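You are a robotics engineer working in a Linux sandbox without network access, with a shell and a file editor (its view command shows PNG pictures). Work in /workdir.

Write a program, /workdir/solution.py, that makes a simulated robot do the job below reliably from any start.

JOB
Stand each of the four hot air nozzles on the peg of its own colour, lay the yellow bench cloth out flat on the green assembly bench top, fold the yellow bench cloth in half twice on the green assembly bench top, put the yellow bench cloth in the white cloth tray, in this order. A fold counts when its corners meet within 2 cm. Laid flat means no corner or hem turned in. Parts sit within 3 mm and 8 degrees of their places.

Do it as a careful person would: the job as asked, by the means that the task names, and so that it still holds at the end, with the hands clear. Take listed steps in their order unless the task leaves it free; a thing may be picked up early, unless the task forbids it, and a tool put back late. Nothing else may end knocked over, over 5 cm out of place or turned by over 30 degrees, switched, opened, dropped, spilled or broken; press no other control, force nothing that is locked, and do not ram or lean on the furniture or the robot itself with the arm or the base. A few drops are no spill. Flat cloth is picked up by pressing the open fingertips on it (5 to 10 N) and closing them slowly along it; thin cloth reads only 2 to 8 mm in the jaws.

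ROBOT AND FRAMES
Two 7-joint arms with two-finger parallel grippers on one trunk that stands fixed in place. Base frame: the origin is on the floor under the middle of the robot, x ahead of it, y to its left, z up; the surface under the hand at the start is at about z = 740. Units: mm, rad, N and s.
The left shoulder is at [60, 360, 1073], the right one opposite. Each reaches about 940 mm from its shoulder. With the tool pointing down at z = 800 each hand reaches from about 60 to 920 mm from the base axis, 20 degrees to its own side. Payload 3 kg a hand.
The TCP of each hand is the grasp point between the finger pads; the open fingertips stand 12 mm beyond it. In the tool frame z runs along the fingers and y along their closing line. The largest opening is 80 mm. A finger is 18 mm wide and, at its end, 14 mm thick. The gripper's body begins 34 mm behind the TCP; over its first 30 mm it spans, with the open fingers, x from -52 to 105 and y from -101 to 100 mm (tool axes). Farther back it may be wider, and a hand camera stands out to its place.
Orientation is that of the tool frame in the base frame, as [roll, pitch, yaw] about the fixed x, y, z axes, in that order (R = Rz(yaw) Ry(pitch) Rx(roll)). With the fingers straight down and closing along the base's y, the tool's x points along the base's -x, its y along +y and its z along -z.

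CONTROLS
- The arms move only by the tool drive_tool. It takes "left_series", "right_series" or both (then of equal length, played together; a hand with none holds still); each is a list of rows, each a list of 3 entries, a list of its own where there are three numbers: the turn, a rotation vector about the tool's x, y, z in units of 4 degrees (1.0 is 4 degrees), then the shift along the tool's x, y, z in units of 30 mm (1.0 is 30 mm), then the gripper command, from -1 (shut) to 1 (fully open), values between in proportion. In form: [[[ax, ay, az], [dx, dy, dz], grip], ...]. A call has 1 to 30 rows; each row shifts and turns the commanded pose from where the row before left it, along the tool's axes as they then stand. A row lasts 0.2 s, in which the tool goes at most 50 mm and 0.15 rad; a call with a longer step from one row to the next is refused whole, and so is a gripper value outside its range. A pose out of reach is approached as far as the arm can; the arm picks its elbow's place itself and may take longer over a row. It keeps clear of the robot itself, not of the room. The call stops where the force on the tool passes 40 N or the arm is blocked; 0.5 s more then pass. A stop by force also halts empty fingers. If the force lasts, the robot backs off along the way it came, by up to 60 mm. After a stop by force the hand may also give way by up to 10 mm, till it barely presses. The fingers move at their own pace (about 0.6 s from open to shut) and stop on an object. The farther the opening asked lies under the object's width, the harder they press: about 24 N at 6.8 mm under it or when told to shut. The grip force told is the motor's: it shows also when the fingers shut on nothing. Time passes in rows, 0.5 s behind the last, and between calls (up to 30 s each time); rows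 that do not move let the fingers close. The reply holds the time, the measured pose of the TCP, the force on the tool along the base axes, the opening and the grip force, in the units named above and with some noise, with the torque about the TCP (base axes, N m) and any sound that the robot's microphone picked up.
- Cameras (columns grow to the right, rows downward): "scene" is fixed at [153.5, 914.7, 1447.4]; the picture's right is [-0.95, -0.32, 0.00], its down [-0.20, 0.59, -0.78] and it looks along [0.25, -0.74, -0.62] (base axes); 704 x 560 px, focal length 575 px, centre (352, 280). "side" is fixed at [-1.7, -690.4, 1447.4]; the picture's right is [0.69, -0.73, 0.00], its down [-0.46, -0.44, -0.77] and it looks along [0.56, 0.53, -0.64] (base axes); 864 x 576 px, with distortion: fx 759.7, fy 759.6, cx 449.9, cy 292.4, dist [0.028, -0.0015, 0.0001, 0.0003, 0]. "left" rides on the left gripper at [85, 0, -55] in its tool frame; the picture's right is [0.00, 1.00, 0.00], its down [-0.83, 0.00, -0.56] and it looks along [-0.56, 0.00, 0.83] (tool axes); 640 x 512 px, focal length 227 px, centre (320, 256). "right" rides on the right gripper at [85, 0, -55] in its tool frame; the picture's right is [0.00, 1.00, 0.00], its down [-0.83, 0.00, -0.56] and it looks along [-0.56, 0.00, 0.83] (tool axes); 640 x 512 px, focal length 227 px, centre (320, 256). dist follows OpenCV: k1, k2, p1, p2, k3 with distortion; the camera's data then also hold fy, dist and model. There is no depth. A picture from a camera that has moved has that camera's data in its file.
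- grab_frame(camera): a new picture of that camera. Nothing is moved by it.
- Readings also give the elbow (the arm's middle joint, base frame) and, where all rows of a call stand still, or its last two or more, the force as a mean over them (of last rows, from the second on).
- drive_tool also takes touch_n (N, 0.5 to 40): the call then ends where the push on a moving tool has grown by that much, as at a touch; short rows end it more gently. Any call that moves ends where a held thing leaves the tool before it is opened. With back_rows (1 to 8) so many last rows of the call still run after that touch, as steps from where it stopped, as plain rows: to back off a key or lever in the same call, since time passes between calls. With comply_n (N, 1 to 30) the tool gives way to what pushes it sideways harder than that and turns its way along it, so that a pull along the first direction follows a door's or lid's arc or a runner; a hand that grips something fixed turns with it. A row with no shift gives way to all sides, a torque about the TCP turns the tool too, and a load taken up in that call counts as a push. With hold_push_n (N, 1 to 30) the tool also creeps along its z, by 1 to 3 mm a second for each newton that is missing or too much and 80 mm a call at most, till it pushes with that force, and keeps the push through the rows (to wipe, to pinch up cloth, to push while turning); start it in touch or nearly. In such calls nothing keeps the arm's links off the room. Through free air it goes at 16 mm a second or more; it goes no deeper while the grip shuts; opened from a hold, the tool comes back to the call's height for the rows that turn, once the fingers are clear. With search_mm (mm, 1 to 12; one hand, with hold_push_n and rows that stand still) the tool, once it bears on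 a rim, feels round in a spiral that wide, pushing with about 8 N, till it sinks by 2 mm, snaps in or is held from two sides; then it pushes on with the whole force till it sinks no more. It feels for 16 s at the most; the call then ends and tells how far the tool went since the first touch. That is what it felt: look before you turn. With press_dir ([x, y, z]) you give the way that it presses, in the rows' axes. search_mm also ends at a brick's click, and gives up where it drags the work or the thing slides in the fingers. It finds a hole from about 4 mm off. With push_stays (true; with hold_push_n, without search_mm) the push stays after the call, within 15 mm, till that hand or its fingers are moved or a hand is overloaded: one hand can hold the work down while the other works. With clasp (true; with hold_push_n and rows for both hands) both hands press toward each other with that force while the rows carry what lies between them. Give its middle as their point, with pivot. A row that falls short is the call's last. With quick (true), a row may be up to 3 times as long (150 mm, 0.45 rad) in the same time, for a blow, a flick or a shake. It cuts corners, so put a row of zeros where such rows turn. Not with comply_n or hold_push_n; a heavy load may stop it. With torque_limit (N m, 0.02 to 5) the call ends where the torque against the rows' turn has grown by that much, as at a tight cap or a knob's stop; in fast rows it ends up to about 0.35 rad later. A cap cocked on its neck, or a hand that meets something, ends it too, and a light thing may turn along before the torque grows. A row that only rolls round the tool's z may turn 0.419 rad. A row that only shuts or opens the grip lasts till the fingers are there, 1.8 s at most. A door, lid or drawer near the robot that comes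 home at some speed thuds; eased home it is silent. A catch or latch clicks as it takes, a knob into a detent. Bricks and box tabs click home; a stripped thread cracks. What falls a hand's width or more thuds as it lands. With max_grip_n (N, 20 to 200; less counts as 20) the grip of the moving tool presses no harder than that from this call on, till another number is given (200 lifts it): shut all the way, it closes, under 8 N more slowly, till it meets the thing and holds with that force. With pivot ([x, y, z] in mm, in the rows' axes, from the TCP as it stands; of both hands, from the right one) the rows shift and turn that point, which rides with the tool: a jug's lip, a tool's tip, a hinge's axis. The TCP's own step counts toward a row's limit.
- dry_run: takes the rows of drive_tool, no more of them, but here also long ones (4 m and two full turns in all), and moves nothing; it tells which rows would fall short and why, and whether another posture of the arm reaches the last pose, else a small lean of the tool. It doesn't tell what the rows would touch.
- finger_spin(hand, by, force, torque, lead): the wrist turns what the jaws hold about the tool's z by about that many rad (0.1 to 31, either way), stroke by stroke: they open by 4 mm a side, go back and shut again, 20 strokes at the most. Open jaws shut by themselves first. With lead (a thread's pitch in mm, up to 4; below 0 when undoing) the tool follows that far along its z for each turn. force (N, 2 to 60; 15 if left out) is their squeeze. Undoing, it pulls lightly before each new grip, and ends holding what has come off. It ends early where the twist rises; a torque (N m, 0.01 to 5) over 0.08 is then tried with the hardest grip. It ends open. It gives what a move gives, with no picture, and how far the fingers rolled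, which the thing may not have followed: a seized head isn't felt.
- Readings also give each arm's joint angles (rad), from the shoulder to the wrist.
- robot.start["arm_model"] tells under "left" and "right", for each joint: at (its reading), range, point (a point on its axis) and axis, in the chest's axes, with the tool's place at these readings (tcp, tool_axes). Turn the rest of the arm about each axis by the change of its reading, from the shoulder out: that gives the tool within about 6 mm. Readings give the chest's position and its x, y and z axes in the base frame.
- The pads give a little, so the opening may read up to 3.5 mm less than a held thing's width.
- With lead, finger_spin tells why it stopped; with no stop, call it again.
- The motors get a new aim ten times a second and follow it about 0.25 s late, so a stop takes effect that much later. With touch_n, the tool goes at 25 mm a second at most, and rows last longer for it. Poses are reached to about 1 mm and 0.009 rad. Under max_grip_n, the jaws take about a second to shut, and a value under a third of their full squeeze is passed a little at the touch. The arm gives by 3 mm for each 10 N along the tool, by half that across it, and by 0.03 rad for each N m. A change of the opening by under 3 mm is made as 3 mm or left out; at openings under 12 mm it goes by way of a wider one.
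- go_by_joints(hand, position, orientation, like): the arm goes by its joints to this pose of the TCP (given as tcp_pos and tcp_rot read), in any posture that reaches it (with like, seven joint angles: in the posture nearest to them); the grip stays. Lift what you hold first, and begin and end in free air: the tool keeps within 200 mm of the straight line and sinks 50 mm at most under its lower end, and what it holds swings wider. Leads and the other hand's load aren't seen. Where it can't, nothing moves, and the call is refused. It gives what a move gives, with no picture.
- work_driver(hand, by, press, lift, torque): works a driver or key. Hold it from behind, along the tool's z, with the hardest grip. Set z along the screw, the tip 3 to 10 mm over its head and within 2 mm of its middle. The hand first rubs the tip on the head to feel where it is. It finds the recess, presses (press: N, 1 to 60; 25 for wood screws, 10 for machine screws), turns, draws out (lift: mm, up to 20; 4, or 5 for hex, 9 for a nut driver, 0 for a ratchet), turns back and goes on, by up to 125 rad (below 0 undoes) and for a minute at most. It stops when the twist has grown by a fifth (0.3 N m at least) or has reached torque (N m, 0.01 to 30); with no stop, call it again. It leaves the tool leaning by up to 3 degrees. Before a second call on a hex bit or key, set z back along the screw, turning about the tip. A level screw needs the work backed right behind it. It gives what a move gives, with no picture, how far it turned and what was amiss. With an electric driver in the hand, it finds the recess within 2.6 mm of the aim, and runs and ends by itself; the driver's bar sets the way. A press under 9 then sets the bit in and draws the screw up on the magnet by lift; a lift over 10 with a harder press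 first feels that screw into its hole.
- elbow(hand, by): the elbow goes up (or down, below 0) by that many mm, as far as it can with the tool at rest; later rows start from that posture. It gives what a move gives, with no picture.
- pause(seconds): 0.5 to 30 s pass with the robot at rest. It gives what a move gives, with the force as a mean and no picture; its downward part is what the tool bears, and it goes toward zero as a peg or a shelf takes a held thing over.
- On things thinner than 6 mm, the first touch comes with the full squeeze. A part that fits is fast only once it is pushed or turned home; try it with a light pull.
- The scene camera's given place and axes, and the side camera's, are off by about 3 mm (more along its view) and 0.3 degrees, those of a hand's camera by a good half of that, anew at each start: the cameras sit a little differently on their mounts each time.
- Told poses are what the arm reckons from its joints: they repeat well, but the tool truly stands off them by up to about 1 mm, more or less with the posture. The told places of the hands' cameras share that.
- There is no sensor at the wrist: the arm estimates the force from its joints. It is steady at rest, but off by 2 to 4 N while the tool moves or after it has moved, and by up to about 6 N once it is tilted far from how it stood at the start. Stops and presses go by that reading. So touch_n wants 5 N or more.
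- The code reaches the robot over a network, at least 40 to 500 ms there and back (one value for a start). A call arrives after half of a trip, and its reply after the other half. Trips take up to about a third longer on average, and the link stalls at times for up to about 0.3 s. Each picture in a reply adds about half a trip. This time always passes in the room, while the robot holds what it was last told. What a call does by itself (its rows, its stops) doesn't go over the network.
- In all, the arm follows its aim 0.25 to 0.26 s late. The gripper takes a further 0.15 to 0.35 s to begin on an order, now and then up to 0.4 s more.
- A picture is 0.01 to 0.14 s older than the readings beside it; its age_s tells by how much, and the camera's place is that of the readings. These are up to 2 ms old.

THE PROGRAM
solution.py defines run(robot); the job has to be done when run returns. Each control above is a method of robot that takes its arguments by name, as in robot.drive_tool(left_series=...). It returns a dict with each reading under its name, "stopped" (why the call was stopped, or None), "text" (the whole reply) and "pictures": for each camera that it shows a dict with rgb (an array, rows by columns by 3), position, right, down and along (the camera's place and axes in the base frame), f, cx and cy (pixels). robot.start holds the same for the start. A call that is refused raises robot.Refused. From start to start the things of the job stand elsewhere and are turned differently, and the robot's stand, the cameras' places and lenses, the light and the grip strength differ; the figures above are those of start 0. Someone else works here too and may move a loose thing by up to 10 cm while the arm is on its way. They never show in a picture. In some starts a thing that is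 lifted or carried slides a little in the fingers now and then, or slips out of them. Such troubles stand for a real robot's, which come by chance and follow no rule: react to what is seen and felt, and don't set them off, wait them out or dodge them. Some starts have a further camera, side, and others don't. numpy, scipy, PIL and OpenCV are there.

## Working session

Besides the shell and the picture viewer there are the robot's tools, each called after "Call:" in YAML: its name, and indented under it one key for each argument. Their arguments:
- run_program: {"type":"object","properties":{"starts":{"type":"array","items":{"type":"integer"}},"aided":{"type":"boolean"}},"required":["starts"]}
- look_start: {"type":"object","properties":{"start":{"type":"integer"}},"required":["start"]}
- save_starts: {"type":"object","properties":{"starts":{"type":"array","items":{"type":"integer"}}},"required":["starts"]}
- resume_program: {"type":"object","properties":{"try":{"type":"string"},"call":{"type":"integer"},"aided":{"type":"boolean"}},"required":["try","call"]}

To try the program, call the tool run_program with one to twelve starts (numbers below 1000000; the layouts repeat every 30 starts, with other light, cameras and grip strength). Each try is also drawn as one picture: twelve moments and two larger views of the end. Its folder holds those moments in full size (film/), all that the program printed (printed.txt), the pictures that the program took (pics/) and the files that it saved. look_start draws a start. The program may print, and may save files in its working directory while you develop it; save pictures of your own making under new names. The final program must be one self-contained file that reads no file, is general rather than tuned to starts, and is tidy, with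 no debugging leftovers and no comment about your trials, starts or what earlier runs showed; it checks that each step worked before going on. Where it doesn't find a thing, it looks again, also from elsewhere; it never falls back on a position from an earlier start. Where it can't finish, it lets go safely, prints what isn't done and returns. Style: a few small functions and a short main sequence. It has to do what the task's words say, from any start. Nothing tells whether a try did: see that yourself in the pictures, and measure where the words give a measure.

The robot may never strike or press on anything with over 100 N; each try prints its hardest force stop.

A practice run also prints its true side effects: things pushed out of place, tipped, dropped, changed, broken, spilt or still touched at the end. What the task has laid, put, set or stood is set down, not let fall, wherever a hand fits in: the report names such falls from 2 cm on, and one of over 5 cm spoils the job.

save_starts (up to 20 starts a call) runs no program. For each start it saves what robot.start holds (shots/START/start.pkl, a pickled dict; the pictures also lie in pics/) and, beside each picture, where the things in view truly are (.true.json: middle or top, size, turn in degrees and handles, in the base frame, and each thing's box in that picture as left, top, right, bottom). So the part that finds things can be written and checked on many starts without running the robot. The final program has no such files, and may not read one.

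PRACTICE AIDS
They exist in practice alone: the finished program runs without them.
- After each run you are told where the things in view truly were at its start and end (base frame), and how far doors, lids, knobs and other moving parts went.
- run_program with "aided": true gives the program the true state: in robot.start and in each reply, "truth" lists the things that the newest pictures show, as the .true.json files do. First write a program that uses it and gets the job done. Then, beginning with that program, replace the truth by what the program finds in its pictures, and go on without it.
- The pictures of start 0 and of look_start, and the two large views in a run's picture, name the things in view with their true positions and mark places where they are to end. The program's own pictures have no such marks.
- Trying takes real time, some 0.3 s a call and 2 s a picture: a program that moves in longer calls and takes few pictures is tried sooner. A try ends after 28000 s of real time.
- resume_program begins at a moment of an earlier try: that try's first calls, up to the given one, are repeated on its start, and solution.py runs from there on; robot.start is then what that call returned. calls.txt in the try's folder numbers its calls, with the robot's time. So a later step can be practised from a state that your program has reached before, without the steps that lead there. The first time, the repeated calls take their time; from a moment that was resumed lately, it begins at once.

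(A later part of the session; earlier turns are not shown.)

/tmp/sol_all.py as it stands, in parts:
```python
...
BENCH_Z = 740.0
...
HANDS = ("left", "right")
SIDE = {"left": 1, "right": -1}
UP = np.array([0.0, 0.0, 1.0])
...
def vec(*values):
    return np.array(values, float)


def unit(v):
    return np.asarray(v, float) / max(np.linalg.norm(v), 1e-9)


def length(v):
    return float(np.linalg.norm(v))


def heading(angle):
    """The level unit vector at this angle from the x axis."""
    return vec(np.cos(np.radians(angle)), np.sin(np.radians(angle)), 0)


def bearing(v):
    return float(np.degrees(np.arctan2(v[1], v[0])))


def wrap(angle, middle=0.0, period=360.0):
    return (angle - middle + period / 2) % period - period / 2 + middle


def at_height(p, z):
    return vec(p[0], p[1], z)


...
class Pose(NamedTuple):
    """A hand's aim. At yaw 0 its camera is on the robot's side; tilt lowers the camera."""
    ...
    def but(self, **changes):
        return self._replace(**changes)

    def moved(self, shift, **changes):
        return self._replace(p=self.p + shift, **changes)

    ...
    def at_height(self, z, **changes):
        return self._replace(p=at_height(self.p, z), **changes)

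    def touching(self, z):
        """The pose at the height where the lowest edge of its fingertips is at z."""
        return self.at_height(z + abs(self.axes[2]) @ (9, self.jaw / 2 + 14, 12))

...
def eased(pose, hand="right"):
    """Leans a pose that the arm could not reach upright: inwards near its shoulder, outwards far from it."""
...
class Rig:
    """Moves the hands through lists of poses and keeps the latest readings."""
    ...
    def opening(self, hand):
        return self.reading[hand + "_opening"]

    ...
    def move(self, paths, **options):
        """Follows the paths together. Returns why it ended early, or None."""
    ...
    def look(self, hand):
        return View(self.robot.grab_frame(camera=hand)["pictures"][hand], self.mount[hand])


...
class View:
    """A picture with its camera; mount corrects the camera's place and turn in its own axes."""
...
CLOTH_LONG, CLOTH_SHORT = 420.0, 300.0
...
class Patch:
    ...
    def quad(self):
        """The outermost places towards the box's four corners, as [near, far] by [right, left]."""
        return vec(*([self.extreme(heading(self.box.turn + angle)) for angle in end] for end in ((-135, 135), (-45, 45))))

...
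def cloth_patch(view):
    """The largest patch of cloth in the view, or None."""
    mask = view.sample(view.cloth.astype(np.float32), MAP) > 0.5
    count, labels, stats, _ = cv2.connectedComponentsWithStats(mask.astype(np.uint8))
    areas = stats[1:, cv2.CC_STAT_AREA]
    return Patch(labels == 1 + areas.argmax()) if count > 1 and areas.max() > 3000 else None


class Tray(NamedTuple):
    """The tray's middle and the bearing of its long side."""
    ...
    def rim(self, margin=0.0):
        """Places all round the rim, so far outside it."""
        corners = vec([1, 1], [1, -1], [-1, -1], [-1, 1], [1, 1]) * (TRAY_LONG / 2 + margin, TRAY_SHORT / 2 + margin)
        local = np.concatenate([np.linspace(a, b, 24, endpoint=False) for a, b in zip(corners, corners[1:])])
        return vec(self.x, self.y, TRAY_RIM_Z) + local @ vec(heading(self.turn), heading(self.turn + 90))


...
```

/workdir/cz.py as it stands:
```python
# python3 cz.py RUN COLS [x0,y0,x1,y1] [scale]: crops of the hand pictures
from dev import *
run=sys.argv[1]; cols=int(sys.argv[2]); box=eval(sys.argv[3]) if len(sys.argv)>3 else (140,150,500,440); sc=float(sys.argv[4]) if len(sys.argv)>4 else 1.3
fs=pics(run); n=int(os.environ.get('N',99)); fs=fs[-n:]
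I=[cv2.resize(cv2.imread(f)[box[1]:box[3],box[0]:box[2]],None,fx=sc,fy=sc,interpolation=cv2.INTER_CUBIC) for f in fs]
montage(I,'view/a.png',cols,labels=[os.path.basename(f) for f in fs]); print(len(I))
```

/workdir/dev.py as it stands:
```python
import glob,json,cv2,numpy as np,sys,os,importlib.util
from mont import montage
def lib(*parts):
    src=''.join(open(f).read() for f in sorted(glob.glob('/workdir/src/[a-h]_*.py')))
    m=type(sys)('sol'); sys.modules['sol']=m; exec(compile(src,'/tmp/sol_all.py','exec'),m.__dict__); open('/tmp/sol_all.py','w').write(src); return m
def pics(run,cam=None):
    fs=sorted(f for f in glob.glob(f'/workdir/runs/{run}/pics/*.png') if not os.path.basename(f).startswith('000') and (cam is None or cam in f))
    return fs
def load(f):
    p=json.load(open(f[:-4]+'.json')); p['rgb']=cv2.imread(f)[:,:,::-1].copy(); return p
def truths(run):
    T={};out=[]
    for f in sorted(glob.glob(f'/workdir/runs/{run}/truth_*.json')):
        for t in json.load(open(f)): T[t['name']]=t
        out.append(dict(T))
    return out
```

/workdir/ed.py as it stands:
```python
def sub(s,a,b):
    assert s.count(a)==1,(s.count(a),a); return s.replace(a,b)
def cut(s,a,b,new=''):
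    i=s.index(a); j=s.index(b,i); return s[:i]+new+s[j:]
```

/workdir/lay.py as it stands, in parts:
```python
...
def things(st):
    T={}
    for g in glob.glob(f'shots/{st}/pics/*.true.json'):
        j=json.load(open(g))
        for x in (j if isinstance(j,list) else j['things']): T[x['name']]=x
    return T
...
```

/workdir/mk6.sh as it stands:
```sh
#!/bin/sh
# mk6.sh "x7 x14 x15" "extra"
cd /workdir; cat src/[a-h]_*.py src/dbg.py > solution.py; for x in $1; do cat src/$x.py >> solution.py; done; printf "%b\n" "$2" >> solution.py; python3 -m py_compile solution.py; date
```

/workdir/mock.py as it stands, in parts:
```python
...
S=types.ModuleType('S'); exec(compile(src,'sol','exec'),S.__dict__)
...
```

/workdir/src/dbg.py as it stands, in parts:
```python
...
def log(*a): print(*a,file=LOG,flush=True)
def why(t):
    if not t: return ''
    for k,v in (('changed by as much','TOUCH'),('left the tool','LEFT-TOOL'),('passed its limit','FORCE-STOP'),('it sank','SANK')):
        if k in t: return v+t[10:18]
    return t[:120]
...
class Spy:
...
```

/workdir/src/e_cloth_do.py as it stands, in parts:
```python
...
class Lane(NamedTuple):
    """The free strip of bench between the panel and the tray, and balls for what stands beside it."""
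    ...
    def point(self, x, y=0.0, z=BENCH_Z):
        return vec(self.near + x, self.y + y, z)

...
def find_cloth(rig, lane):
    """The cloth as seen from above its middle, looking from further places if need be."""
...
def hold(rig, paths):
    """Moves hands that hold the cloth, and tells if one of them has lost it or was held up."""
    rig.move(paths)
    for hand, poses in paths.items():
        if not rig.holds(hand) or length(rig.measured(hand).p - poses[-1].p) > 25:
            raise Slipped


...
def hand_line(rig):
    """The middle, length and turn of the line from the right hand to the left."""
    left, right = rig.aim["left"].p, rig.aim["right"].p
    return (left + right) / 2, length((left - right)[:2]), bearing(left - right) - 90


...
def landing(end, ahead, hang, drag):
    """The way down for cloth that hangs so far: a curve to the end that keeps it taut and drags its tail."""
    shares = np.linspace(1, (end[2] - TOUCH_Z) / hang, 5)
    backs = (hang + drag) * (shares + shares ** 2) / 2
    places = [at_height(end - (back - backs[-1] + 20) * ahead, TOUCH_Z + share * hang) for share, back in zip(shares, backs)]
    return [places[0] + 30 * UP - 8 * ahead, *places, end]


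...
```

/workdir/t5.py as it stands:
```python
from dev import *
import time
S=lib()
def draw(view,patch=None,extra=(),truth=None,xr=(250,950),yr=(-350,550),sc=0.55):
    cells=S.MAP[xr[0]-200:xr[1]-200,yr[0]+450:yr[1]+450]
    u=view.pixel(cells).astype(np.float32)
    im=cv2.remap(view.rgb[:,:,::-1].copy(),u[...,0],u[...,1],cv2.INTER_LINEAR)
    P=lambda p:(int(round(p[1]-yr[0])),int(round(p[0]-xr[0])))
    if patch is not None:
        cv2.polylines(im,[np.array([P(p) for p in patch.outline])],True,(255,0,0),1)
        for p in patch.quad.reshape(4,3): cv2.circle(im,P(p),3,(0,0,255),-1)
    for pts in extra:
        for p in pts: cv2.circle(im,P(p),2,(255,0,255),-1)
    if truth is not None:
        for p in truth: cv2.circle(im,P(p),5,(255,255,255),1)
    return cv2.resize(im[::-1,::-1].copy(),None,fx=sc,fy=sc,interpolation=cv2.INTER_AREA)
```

View /workdir/view/a.png

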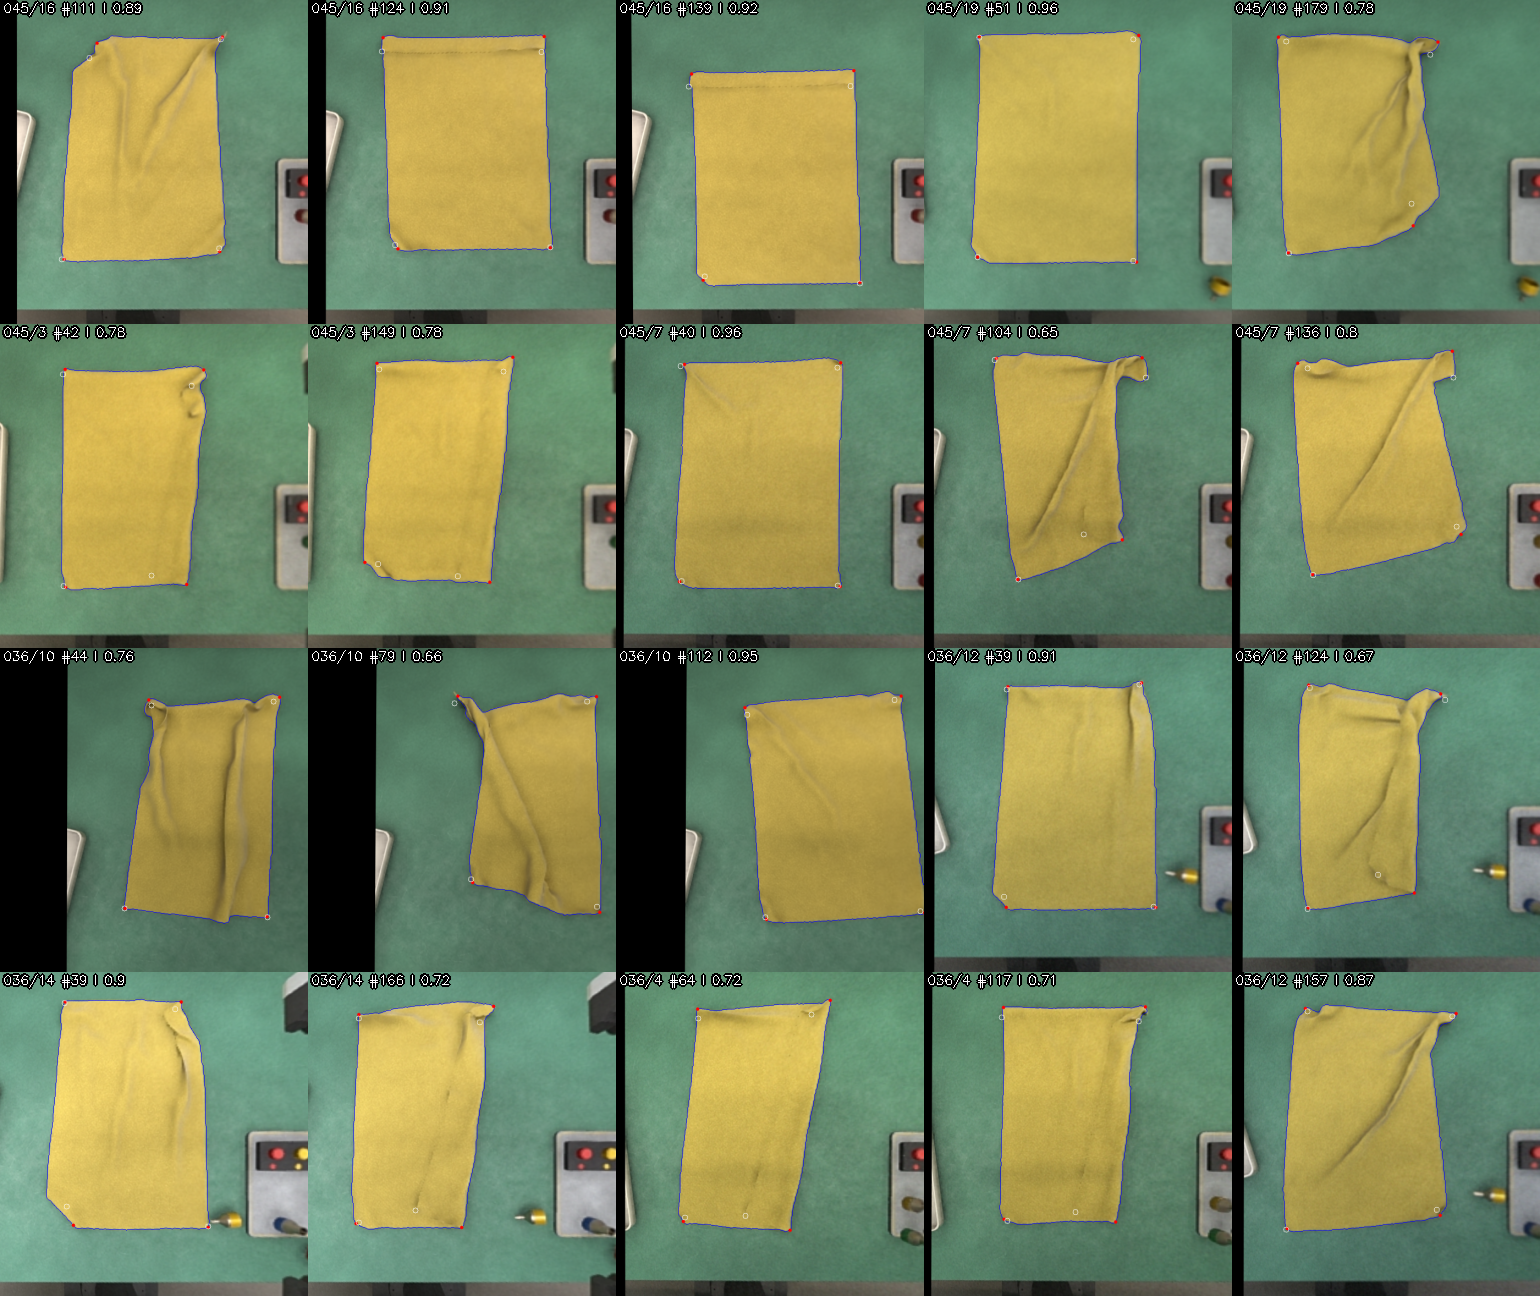

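```bash
cd /workdir && cp src/e_cloth_do.py src/old/e_cloth_do_048.py && cat > src/x19.py <<'EOF'
def carry_line(rig, span, places, end_turn=0.0, step=40):
    middle, _, turn = hand_line(rig)
    yaws = {hand: rig.aim[hand].yaw - turn for hand in HANDS}
    paths = {hand: [] for hand in HANDS}
    for end in places:
        pieces = int(np.ceil(max(abs(end_turn - turn) / 20, length(end - middle) / 160, 1)))
        for share in np.arange(1, pieces + 1) / pieces:
            place, angle = middle + share * (end - middle), turn + share * (end_turn - turn)
            for hand in HANDS:
                offset = SIDE[hand] * span / 2 * heading(angle + 90)
                paths[hand].append(eased(Pose(place + offset, angle + yaws[hand], jaw=0, step=step), hand))
        middle, turn = end, end_turn
    hold(rig, paths)
def pinch(rig, grips):
    rig.move({hand: [grip.at_height(860), grip.at_height(775), grip.but(step=6)] for hand, (grip, _) in grips.items()})
    rig.move({hand: [grip.moved(slide*k, jaw=0) for k in (0.3,0.6,1,1)] for hand, (grip, slide) in grips.items()})
    print('o',rig.opening('left'),rig.opening('right'),why(rig.reading['stopped']))
    hold(rig, {hand: [rig.aim[hand].moved(25 * UP, step=13)] for hand in grips})
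def cross_grips(patch,end,jaw=36):
    right,left=patch.quad[end]; out={}
    for hand,c,o in (('left',left,right),('right',right,left)):
        hem=unit(o-c); inward=np.cross(UP,hem)*np.sign(np.cross(hem,patch.middle-c)[2])
        out[hand]=(Pose(at_height(c+(jaw/2+12)*hem+12*inward,750),wrap(bearing(inward),0,180),jaw=jaw),(jaw/2)*hem)
    return out
def spread2(rig,lane,way,jaw=36):
    middle, span, turn = hand_line(rig)
    places = landing(lane.point(440 if way > 0 else 22, 0, 765), way * heading(0), CLOTH_LONG - 12, 25)
    carry_line(rig, span, [at_height(middle, 850)], turn)
    carry_line(rig, span, [places[0] + vec(60 * way, 0, -20)]); rig.look('right')
    carry_line(rig, span, places); rig.look('right')
    paths={}
    for h in HANDS:
        down=rig.aim[h].touching(BENCH_Z-1.5).but(step=5); out=vec(0,SIDE[h],0)
        paths[h]=[down]+[down.moved(out*j/2,jaw=j) for j in np.linspace(0,jaw+6,5)[1:]]
        paths[h]+=[paths[h][-1],paths[h][-1].moved(25*UP,step=12),paths[h][-1].moved(120*UP,step=40)]
    print(why(rig.move(paths)))
def run(robot):
    spy=Spy(robot); spy.cloth_on=True; rig=Rig(spy); lane=Lane(372.,32.5,Tray(597.9,387.9,-11.6),np.array([[0,0,-999,1.]]))
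    try:
        patch=cloth_patch(View(robot.start['pictures']['left']))
        for end in (0,1):
            pinch(rig,cross_grips(patch,end)); spread2(rig,lane,2*end-1)
            patch=find_cloth(rig,lane); print(patch.box,len(patch.cells),np.round(SPY.truth['yellow bench cloth']['own_corners']).tolist())
    except Exception: log(traceback.format_exc()); print(traceback.format_exc()[-400:])
EOF
./mk6.sh "x7 x19" ""
```

```text
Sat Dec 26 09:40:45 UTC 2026
```

Call:
resume_program:
  try: "045_start7"
  call: 45
  aided: true

```text
start 7: the program ran to its end; ended at 130 s after 3 calls; force stops 2, the hardest at 40 N; side effects: bench cloth is still touched; picture: runs/049_start7/film.png
truly, at the start (base frame, mm): fine nozzle middle [457.0, -255.0, 769.0], turned -128.0 degrees; small nozzle middle [526.0, -254.0, 769.0], turned -95.0 degrees; medium nozzle middle [504.0, -446.0, 751.0], turned 4.0 degrees; wide nozzle middle [442.0, -345.0, 769.0], turned -140.0 degrees; yellow bench cloth middle [563.0, 67.0, 762.0], its own corners [[652.0, 115.0, 741.0], [665.0, 33.0, 750.0], [519.0, -14.0, 741.0], [513.0, 191.0, 742.0]], 21% lying open; green assembly bench top top [700.0, 60.0, 740.0], turned -90.0 degrees; white cloth tray top [599.0, 389.0, 744.0], turned 78.0 degrees; nozzle rack middle [585.0, -300.0, 760.0], turned -90.0 degrees; nozzle panel middle [535.0, -300.0, 744.0], turned -90.0 degrees; cloth tray middle [599.0, 389.0, 755.0], turned -102.0 degrees
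truly, at the end (base frame, mm): fine nozzle middle [457.0, -255.0, 769.0], turned -128.0 degrees; small nozzle middle [526.0, -254.0, 769.0], turned -95.0 degrees; medium nozzle middle [504.0, -446.0, 751.0], turned 4.0 degrees; wide nozzle middle [442.0, -345.0, 769.0], turned -140.0 degrees; yellow bench cloth middle [589.0, 35.0, 744.0], its own corners [[795.0, 180.0, 741.0], [781.0, -105.0, 754.0], [384.0, -82.0, 754.0], [386.0, 174.0, 748.0]], 94% lying open; green assembly bench top top [700.0, 60.0, 740.0], turned -90.0 degrees; white cloth tray top [599.0, 389.0, 744.0], turned 78.0 degrees; nozzle panel middle [535.0, -300.0, 744.0], turned -90.0 degrees; nozzle rack middle [585.0, -300.0, 760.0], turned -90.0 degrees; cloth tray middle [599.0, 389.0, 755.0], turned -102.0 degrees
o 16.5 6.7 FORCE-STOP row 3 (
ne 1284, in run
    pinch(rig,cross_grips(patch,end)); spread2(rig,lane,2*end-1)
    ~~~~~^^^^^^^^^^^^^^^^^^^^^^^^^^^^
  File "solution.py", line 1260, in pinch
    hold(rig, {hand: [rig.aim[hand].moved(25 * UP, step=13)] for hand in grips})
    ~~~~^^^^^^^^^^^^^^^^^^^^^^^^^^^^^^^^^^^^^^^^^^^^^^^^^^^^^^^^^^^^^^^^^^^^^^^^
  File "solution.py", line 869, in hold
    raise Slipped
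<run_path>.Slipped
```

```bash
cd /workdir && cat runs/049_start7/log.txt | head -8 | cut -c1-330; python3 - <<'EOF'
from ed import *
s=open('src/x19.py').read()
s=sub(s,"""    print('o',rig.opening('left'),rig.opening('right'),why(rig.reading['stopped']))
""","""    print('o',rig.opening('left'),rig.opening('right'),why(rig.reading['stopped']))
    if rig.reading['stopped']: rig.move({hand: [grip.moved(slide+UP, jaw=0,step=6)]*2 for hand, (grip, slide) in grips.items()})
""")
s=sub(s,"12*inward,750)","12*inward,751.5)")
open('src/x19.py','w').write(s)
EOF
./mk6.sh "x7 x19" ""
```

```text
[   6] #1 t=127.2 drive FORCE-STOP row 20  |l [396.9, 159.3, 754.2] F[-0.5, 2.7, 4.2] o36.0 q[0.3, 0.4, 0.1, 2.7, -0.4, 0.1, 0.8] |r [395.4, -78.8, 753.6] F[-1.5, 0.2, 4.7] o36.0 q[0.4, 0.4, 0.2, 2.5, -0.5, 0.2, 1.1] 
[   9] #2 t=128.5 drive FORCE-STOP row 3 ( |l [396.8, 152.6, 754.9] F[-1.0, -0.2, 2.0] o16.5 q[0.4, 0.4, 0.1, 2.7, -0.4, 0.1, 0.8] |r [395.4, -71.4, 753.6] F[1.0, 1.6, 4.8] o6.7 q[0.4, 0.5, 0.2, 2.5, -0.5, 0.2, 1.1] 
[  13] #3 t=129.7 drive  |l [396.8, 153.8, 778.7] F[-0.7, 2.4, -0.9] o0.0 q[0.3, 0.3, 0.2, 2.7, -0.3, 0.2, 0.8] |r [395.3, -72.5, 778.1] F[0.0, -0.9, 0.1] o2.6 q[0.4, 0.4, 0.3, 2.5, -0.4, 0.2, 1.0] 
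Traceback (most recent call last):
  File "solution.py", line 1284, in run
    pinch(rig,cross_grips(patch,end)); spread2(rig,lane,2*end-1)
    ~~~~~^^^^^^^^^^^^^^^^^^^^^^^^^^^^
  File "solution.py", line 1260, in pinch
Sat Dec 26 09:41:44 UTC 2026
```

Call:
resume_program:
  try: "045_start7"
  call: 45
  aided: true

```text
start 7: the program ran to its end; ended at 188 s after 24 calls; force stops 0; side effects: none; picture: runs/050_start7/film.png
truly, at the start (base frame, mm): fine nozzle middle [457.0, -255.0, 769.0], turned -128.0 degrees; small nozzle middle [526.0, -254.0, 769.0], turned -95.0 degrees; medium nozzle middle [504.0, -446.0, 751.0], turned 4.0 degrees; wide nozzle middle [442.0, -345.0, 769.0], turned -140.0 degrees; yellow bench cloth middle [563.0, 67.0, 762.0], its own corners [[652.0, 115.0, 741.0], [665.0, 33.0, 750.0], [519.0, -14.0, 741.0], [513.0, 191.0, 742.0]], 21% lying open; green assembly bench top top [700.0, 60.0, 740.0], turned -90.0 degrees; white cloth tray top [599.0, 389.0, 744.0], turned 78.0 degrees; nozzle rack middle [585.0, -300.0, 760.0], turned -90.0 degrees; nozzle panel middle [535.0, -300.0, 744.0], turned -90.0 degrees; cloth tray middle [599.0, 389.0, 755.0], turned -102.0 degrees
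truly, at the end (base frame, mm): fine nozzle middle [457.0, -255.0, 769.0], turned -128.0 degrees; small nozzle middle [526.0, -254.0, 769.0], turned -95.0 degrees; medium nozzle middle [504.0, -446.0, 751.0], turned 4.0 degrees; wide nozzle middle [442.0, -345.0, 769.0], turned -140.0 degrees; yellow bench cloth middle [627.0, 24.0, 741.0], its own corners [[834.0, 169.0, 743.0], [826.0, -118.0, 752.0], [422.0, -123.0, 743.0], [424.0, 168.0, 748.0]], 99% lying open; green assembly bench top top [700.0, 60.0, 740.0], turned -90.0 degrees; white cloth tray top [599.0, 389.0, 744.0], turned 78.0 degrees; nozzle panel middle [535.0, -300.0, 744.0], turned -90.0 degrees; nozzle rack middle [585.0, -300.0, 760.0], turned -90.0 degrees
o 2.6 2.6 

Box(long=416.9236755371094, short=301.4654235839844, turn=-0.7152786254882812) 119649 [[792.0, 181.0, 741.0], [767.0, -107.0, 754.0], [389.0, -114.0, 742.0], [384.0, 177.0, 748.0]]
o 2.6 1.7 

Box(long=420.58074951171875, short=304.22052001953125, turn=-0.48822784423828125) 125187 [[834.0, 169.0, 743.0], [826.0, -118.0, 752.0], [422.0, -123.0, 743.0], [424.0, 168.0, 748.0]]
```

```bash
cd /workdir && grep -c pic runs/050_start7/log.txt; cut -c1-200 runs/050_start7/log.txt | grep -v pic | head -30 | cut -c1-170; N=6 python3 cz.py 050_start7 3 60,0,580,440 0.95
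```

```text
6
[   6] #1 t=126.7 drive  |l [396.6, 159.1, 754.3] F[0.2, 0.8, 2.5] o36.0 q[0.4, 0.4, 0.1, 2.7, -0.4, 0.1, 0.8] |r [395.1, -78.8, 753.6] F[2.8, -1.3, 4.4] o36.0 q[0.4, 0.4
[  14] #2 t=130.2 drive  |l [396.2, 142.2, 754.3] F[1.0, 8.2, 0.3] o2.6 q[0.4, 0.4, 0.1, 2.7, -0.4, 0.1, 0.8] |r [395.1, -62.6, 753.5] F[0.7, -6.6, 3.4] o2.6 q[0.4, 0.5, 
[  19] #3 t=131.4 drive  |l [396.2, 142.8, 778.1] F[-0.4, 7.5, -1.4] o2.6 q[0.3, 0.3, 0.2, 2.7, -0.3, 0.2, 0.8] |r [395.3, -62.5, 777.2] F[1.4, -6.2, -1.2] o2.6 q[0.4, 0.
[  22] #4 t=132.6 drive  |l [396.5, 142.6, 851.6] F[-1.2, 8.6, -1.9] o2.6 q[0.2, 0.0, 0.4, 2.7, -0.0, 0.4, 0.6] |r [395.5, -62.2, 850.9] F[-0.6, -6.2, -0.6] o2.6 q[0.2, 0
[  33] #5 t=136.7 drive  |l [788.6, 131.3, 1170.9] F[-0.9, 1.3, 0.2] o2.6 q[0.2, 0.6, 0.2, 1.0, -0.1, 1.3, 0.4] |r [787.2, -68.6, 1173.9] F[1.3, -0.6, 0.1] o2.6 q[0.2, 0.
[  54] #7 t=142.5 drive  |l [393.4, 135.0, 767.2] F[2.3, 6.1, 0.8] o2.6 q[0.3, 0.3, 0.2, 2.7, -0.4, 0.1, 0.8] |r [394.2, -70.4, 766.2] F[0.0, -3.9, 0.4] o2.6 q[0.4, 0.4, 
[  69] #9 t=148.1 drive  |l [395.1, 154.1, 872.4] F[-0.7, 0.9, 0.2] o42.3 q[0.1, -0.1, 0.4, 2.8, 0.1, 0.4, 0.5] |r [395.7, -89.3, 872.2] F[0.7, 0.4, 0.9] o42.6 q[0.2, 0.1
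[  73] #10 t=152.3 drive  |r [469.6, -518.8, 1002.4] F[1.5, 0.5, 0.6] o80.0 q[-0.1, -0.2, -0.3, 2.5, -0.1, 0.8, -1.9] 
[  77] #11 t=155.7 drive  |l [583.4, 31.7, 1101.6] F[-2.1, 3.4, 0.0] o80.0 q[0.2, 0.3, 0.4, 1.7, -0.2, 1.3, -0.9] 
   SEE box [416.9, 301.5, -0.7] mid [586.9, 38.1] area 119649 flaw 10 10 L [386.5, 410.2] W [291.3, 295.1] [] meet [289, 291, 378, 408, 477, 499] 0.95
[  86] #13 t=161.7 drive  |l [779.1, 148.2, 754.4] F[-0.4, 1.5, 3.1] o36.0 q[0.2, 1.1, 0.1, 1.2, -0.1, 0.9, 0.3] |r [765.7, -83.5, 754.7] F[0.7, -0.8, 1.2] o36.0 q[0.4, 1
[  92] #14 t=163.8 drive  |l [779.1, 135.1, 754.1] F[-0.8, 11.2, 3.8] o2.6 q[0.2, 1.1, 0.1, 1.2, -0.1, 0.9, 0.3] |r [768.3, -69.0, 755.0] F[-0.5, -7.6, 1.0] o1.7 q[0.4, 1
[  96] #15 t=165.0 drive  |l [778.0, 134.7, 776.7] F[0.3, 7.4, -1.7] o2.6 q[0.2, 1.0, 0.1, 1.2, -0.1, 0.9, 0.3] |r [767.6, -69.2, 778.3] F[0.2, -6.4, 0.2] o1.7 q[0.4, 1.1
[ 100] #16 t=166.2 drive  |l [777.8, 134.3, 850.0] F[-0.8, 10.0, 1.2] o2.6 q[0.2, 0.9, 0.1, 1.3, -0.1, 1.0, 0.3] |r [767.3, -69.4, 851.9] F[1.2, -7.7, -1.2] o1.7 q[0.4, 0
[ 111] #17 t=170.0 drive  |l [419.8, 134.1, 1170.4] F[-0.9, 12.8, -2.1] o2.6 q[0.3, -0.4, 0.2, 2.3, 0.1, 1.3, 0.5] |r [419.8, -68.1, 1171.3] F[2.0, -11.0, 1.3] o1.7 q[0.7
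[ 128] #19 t=175.7 drive  |l [812.4, 129.8, 765.7] F[-3.0, 2.5, 1.8] o2.6 q[0.2, 1.2, 0.1, 1.0, -0.1, 0.9, 0.3] |r [813.5, -67.0, 767.8] F[-0.5, -1.6, 1.8] o1.7 q[0.4, 1.
[ 137] #21 t=180.6 drive  |l [812.4, 150.3, 871.9] F[-0.5, 0.6, 0.6] o42.3 q[0.2, 0.9, 0.1, 1.2, -0.1, 1.0, 0.3] |r [813.6, -88.3, 875.5] F[0.1, -0.5, 0.0] o41.5 q[0.4, 0
[ 141] #22 t=184.0 drive  |r [469.1, -518.5, 1001.7] F[0.8, -0.7, 0.1] o79.5 q[-0.2, -0.2, -0.1, 2.5, -0.0, 0.8, -1.9] 
[ 144] #23 t=187.4 drive  |l [582.3, 31.2, 1100.0] F[-2.2, 1.7, 0.1] o80.0 q[0.2, 0.3, 0.5, 1.7, -0.2, 1.3, -0.9] 
   SEE box [420.6, 304.2, -0.5] mid [626.6, 24.1] area 125187 flaw 8 7 L [411.9, 409.9] W [293.3, 291.5] [0] meet [287, 291, 404, 410, 493, 505] 0.99
6
```

View /workdir/view/a.png

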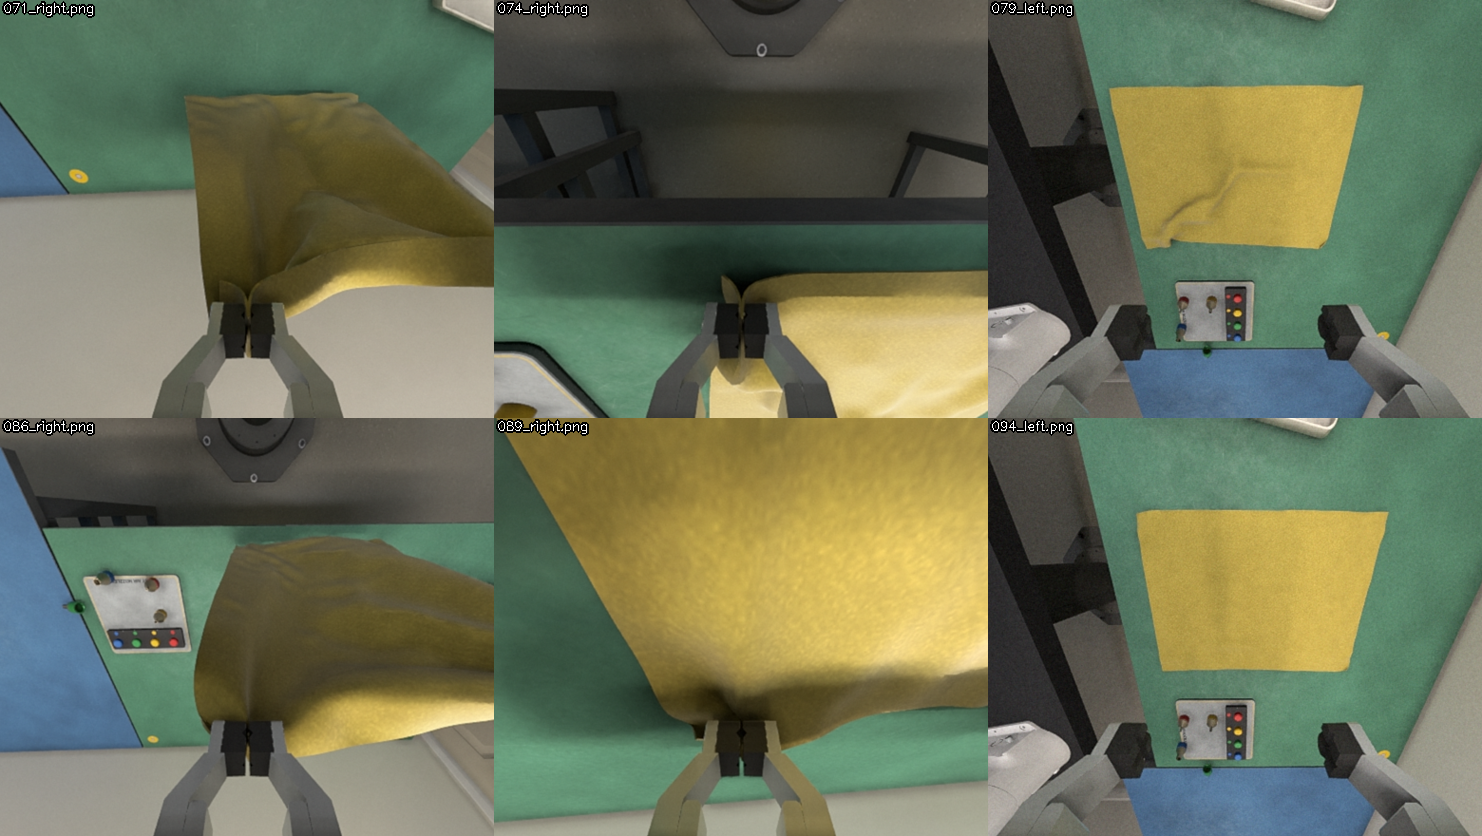

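```bash
cd /workdir && grep " pic " runs/045_start3/log.txt | sed -n 8,14p | cut -c1-150; Y=-300,400 X=300,920 python3 cv.py 0.5 4 045_start3:43:94 045_start19:180:230 045_start19:83:92 045_start19:100:109 036_start4:161:210
```

```text
[ 416] #63 pic left cloth [[749, -26, 744], [807, -172, 912], [627, 10, 746], [535, -5, 748]] 0.31
[ 535] #75 pic right cloth [[611, 209, 750], [687, -41, 767], [669, 196, 743], [820, 278, 891]] 0.38
[ 670] #87 pic left cloth [[662, -83, 758], [838, -177, 913], [633, 13, 741], [543, 11, 741]] 0.4
[ 760] #101 pic left cloth [[663, -88, 754], [811, -112, 745], [635, 12, 741], [543, 9, 741]] 0.41
[ 763] #103 pic left cloth [[663, -88, 754], [811, -112, 745], [635, 12, 741], [543, 9, 741]] 0.41
[ 855] #112 pic left cloth [[635, -161, 742], [820, -164, 861], [648, -61, 753], [637, -19, 753]] 0.33
[1000] #125 pic right cloth [[564, 91, 751], [519, 37, 741], [804, 243, 741], [807, 263, 911]] 0.43
14
```

View /workdir/view/a.png

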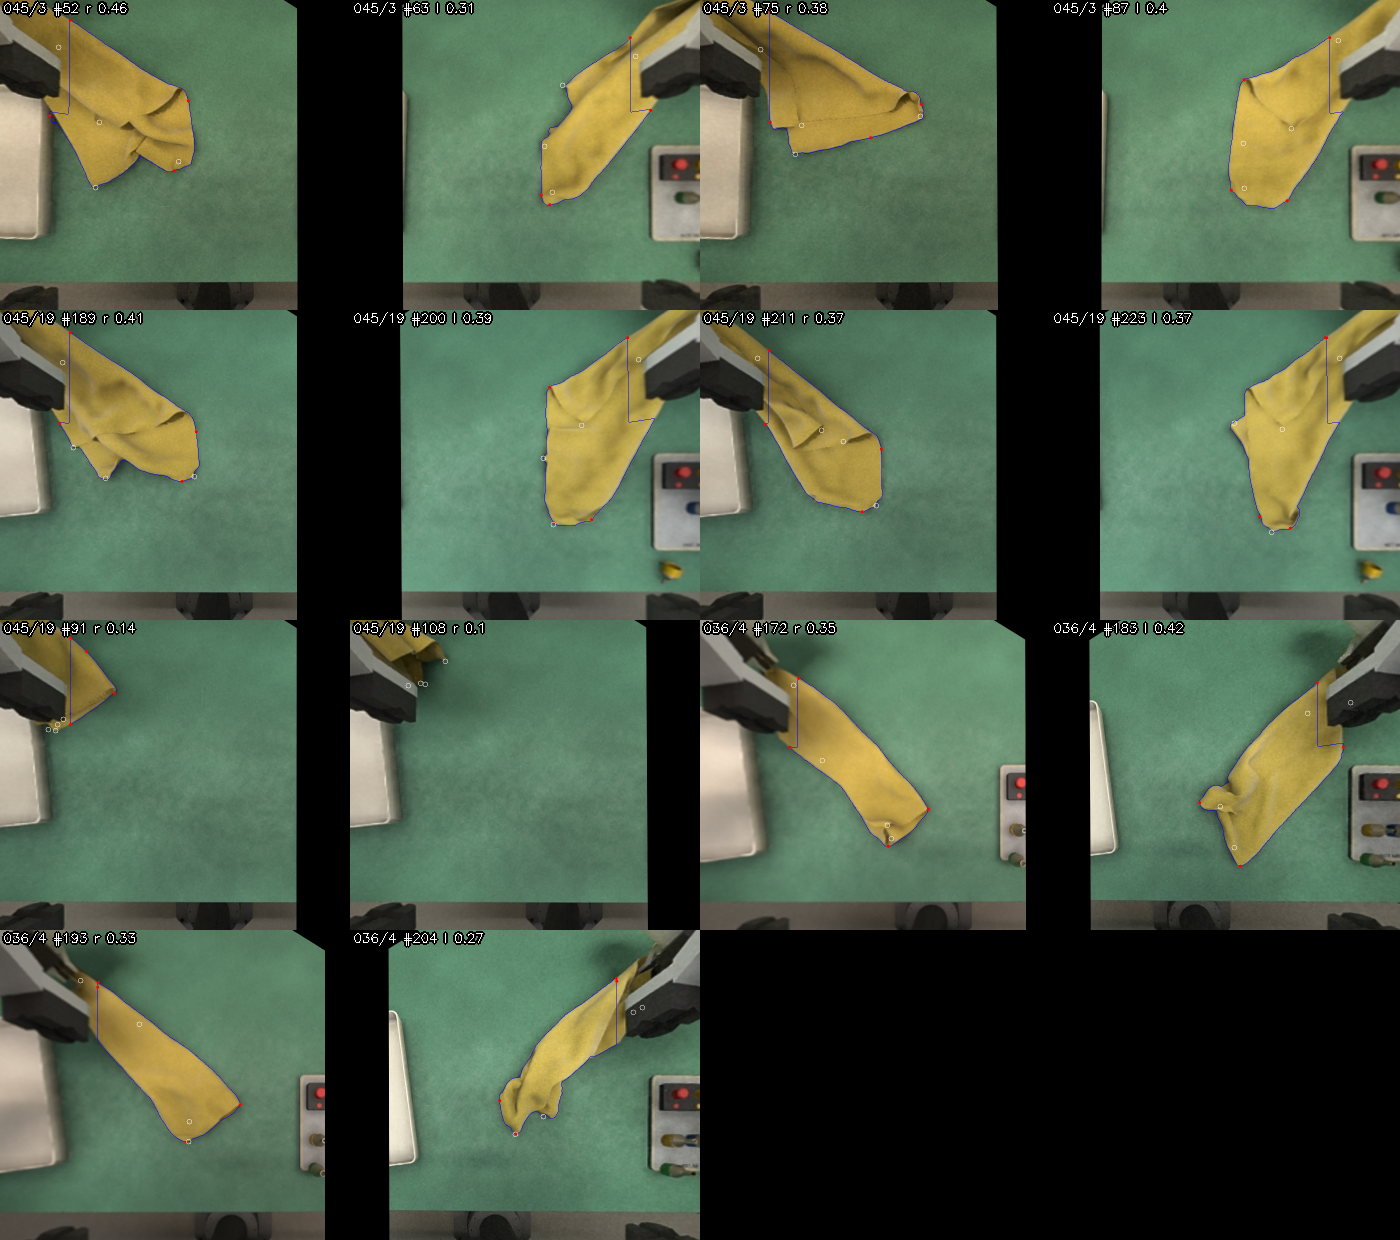

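```bash
cd /workdir && cat lay.py | head -40; cat mock.py | head -60; python3 - <<'EOF'
import pickle,numpy as np
s=pickle.load(open('/workdir/shots/0/start.pkl','rb'))
for j in s['arm_model']['left']['joints'] if 'joints' in s['arm_model']['left'] else []: print(j['range'])
EOF
```

```text
from mock import *
def things(st):
    T={}
    for g in glob.glob(f'shots/{st}/pics/*.true.json'):
        j=json.load(open(g))
        for x in (j if isinstance(j,list) else j['things']): T[x['name']]=x
    return T
if __name__=='__main__':
  T=things(0); print({k:v.get('centre') or v.get('top') for k,v in T.items()})
  for st in range(30):
    T=things(st); t=T['cloth tray']; tray=S.Tray(*t['centre'][:2],S.wrap(t['yaw'],0,180))
    b=[v for k,v in T.items() if 'bench' in k and 'cloth' not in k][0]; x0,y0=(b.get('centre') or b.get('top'))[:2]
    near=max(x0-335+15,350); y=(y0-360+110+tray.rim()[:,1].min())/2
    sh=S.SHOULDER['left'][:2]
    print(st,x0,y0,'lane',near,round(y),'tray',np.round(tray),'gap',round(tray.rim()[:,1].min()-(y0-250)),'W',[round(np.linalg.norm(tray.point(*w,0)[:2]-sh)) for w in ((190,-290),(185,-135),(-95,52))],np.round(tray.point(190,-290,0)[:2]))
# offline smoke test of the cloth steps with a perfect robot and synthetic patches
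from dev import *
import types
src=''.join(open(f).read() for f in sorted(glob.glob('src/[a-h]_*.py')))
S=types.ModuleType('S'); exec(compile(src,'sol','exec'),S.__dict__)
from scipy.spatial.transform import Rotation as R
class Bot:
    class Refused(Exception): pass
    def __init__(s):
        s.st={'left':[np.array([606,211,995.]),S.FINGERS_DOWN.copy()],'right':[np.array([570,-272,1051.]),S.FINGERS_DOWN.copy()]}; s.start=s.rep(); s.rows=0; s.far={}
    def rep(s):
        d={'stopped':None}
        for h,(p,A) in s.st.items(): d.update({h+'_tcp_pos':p.tolist(),h+'_tcp_rot':R.from_matrix(A).as_euler('xyz').tolist(),h+'_opening':4,h+'_joint angles':[0]*7})
        return d
    def drive_tool(s,**k):
        for h in S.HANDS:
            for t,d,g in k.get(h+'_series',[]):
                p,A=s.st[h]; assert np.linalg.norm(d)*30<=50 and np.radians(np.linalg.norm(t)*4)<=.15,(t,d)
                s.st[h]=[p+A@np.array(d)*30,A@R.from_rotvec(np.array(t)*4,degrees=True).as_matrix()]
                p,A=s.st[h]; w=p-210*A[:,2]; s.far[h]=max(s.far.get(h,0),np.linalg.norm((p-S.SHOULDER[h])[:2]))
        s.rows+=len(k.get('left_series') or k['right_series'])+2.5
        return s.rep()
def rect(c,l,w,turn):
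    o=S.MAP-S.vec(*c,742); return S.Patch((abs(o@S.heading(turn))<l/2)&(abs(o@S.heading(turn+90))<w/2))
if __name__=='__main__':
  for near,y,tray in ((372,32,S.Tray(619,380,-3)),(350,-62,S.Tray(470,275,19)),(380,100,S.Tray(682,450,-19)),(380,-62,S.Tray(682,280,19))):
    b=Bot(); rig=S.Rig(b); lane=S.Lane(near,y,tray,np.array([[0,0,-999,1.]])); S.find_tray=lambda r,n:(tray,None)
    for k,(c,l,w,t) in enumerate((((near+215,y),420,300,0),((near+190,y-20),310,215,33),((near+125,y-60),218,158,123))):
        p=rect(c,l,w,t); g,f=((S.middle_grips,S.fold_once),(S.end_grips,S.fold_again),(S.closed_corner_grip,S.stow))[k]
        b.far={}; b.rows=0; grips=g(p); f(rig,lane,p,grips)
        print(near,y,f.__name__,[p.is_folded(i) for i in range(3)],lane.allows(grips),{h:(np.round(q.p[:2]).tolist(),round(q.yaw)) for h,(q,_) in grips.items()},{h:round(v) for h,v in b.far.items()},b.rows*.2)
    p=rect((near+215,y),420,300,0); b.far={}; print(S.short_hem_grips(p) is not None,lane.contains(p)); S.lay_out(rig,lane,p,S.UP); S.smooth(rig,lane,p); print(b.far); S.cloth_patch=lambda v:rect((near+230,y),480,60,38); rig.look=lambda h:None; b.far={}; S.take_diagonal(rig,lane,rect((near+200,y+50),200,150,20),S.UP); S.cloth_patch=lambda v:rect((near+200,y),300,200,90); S.take_short_hem(rig,lane); print(b.far); S.put_down(rig,lane); S.withdraw(rig)
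```

```bash
cd /workdir && python3 - <<'EOF'
from lay import *
import pickle
for st in range(30):
    T=things(st); t=T['cloth tray']; tray=S.Tray(*t['centre'][:2],S.wrap(t['yaw'],0,180))
    b=[v for k,v in T.items() if 'bench' in k and 'cloth' not in k][0]; x0,y0=(b.get('centre') or b.get('top'))[:2]
    near=max(x0-335+15,350); y=(y0-360+110+tray.rim()[:,1].min())/2
    r=T.get('nozzle rack'); r=(r.get('centre') or r.get('top')) if r else [0,0]
    print(f"{st}:{near:.0f},{y:.0f} gap{tray.rim()[:,1].min()-(y0-250):.0f} rack{r[0]-near:.0f},{r[1]-y:.0f}",end=' | ')
s=pickle.load(open('shots/0/start.pkl','rb')); m=s['arm_model']['left']
print(); print(m.keys() if isinstance(m,dict) else type(m)); print([j['range'] for j in m['joints']] if 'joints' in m else m)
EOF
```

```text
0:380,34 gap448 rack205,-334 | 1:380,21 gap422 rack205,-321 | 2:380,-76 gap429 rack205,-324 | 3:380,30 gap441 rack205,-330 | 4:380,18 gap417 rack205,-318 | 5:380,26 gap431 rack205,-326 | 6:380,35 gap450 rack205,-335 | 7:380,19 gap417 rack205,-319 | 8:380,6 gap392 rack205,-306 | 9:380,9 gap397 rack205,-309 | 10:350,-89 gap403 rack135,-311 | 11:350,-82 gap417 rack185,-318 | 12:380,18 gap415 rack205,-318 | 13:350,-90 gap401 rack185,-310 | 14:380,65 gap410 rack205,-315 | 15:380,26 gap431 rack205,-326 | 16:380,8 gap396 rack205,-308 | 17:380,28 gap437 rack205,-328 | Traceback (most recent call last):
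  File "<stdin>", line 4, in <module>
KeyError: 'cloth tray'
```

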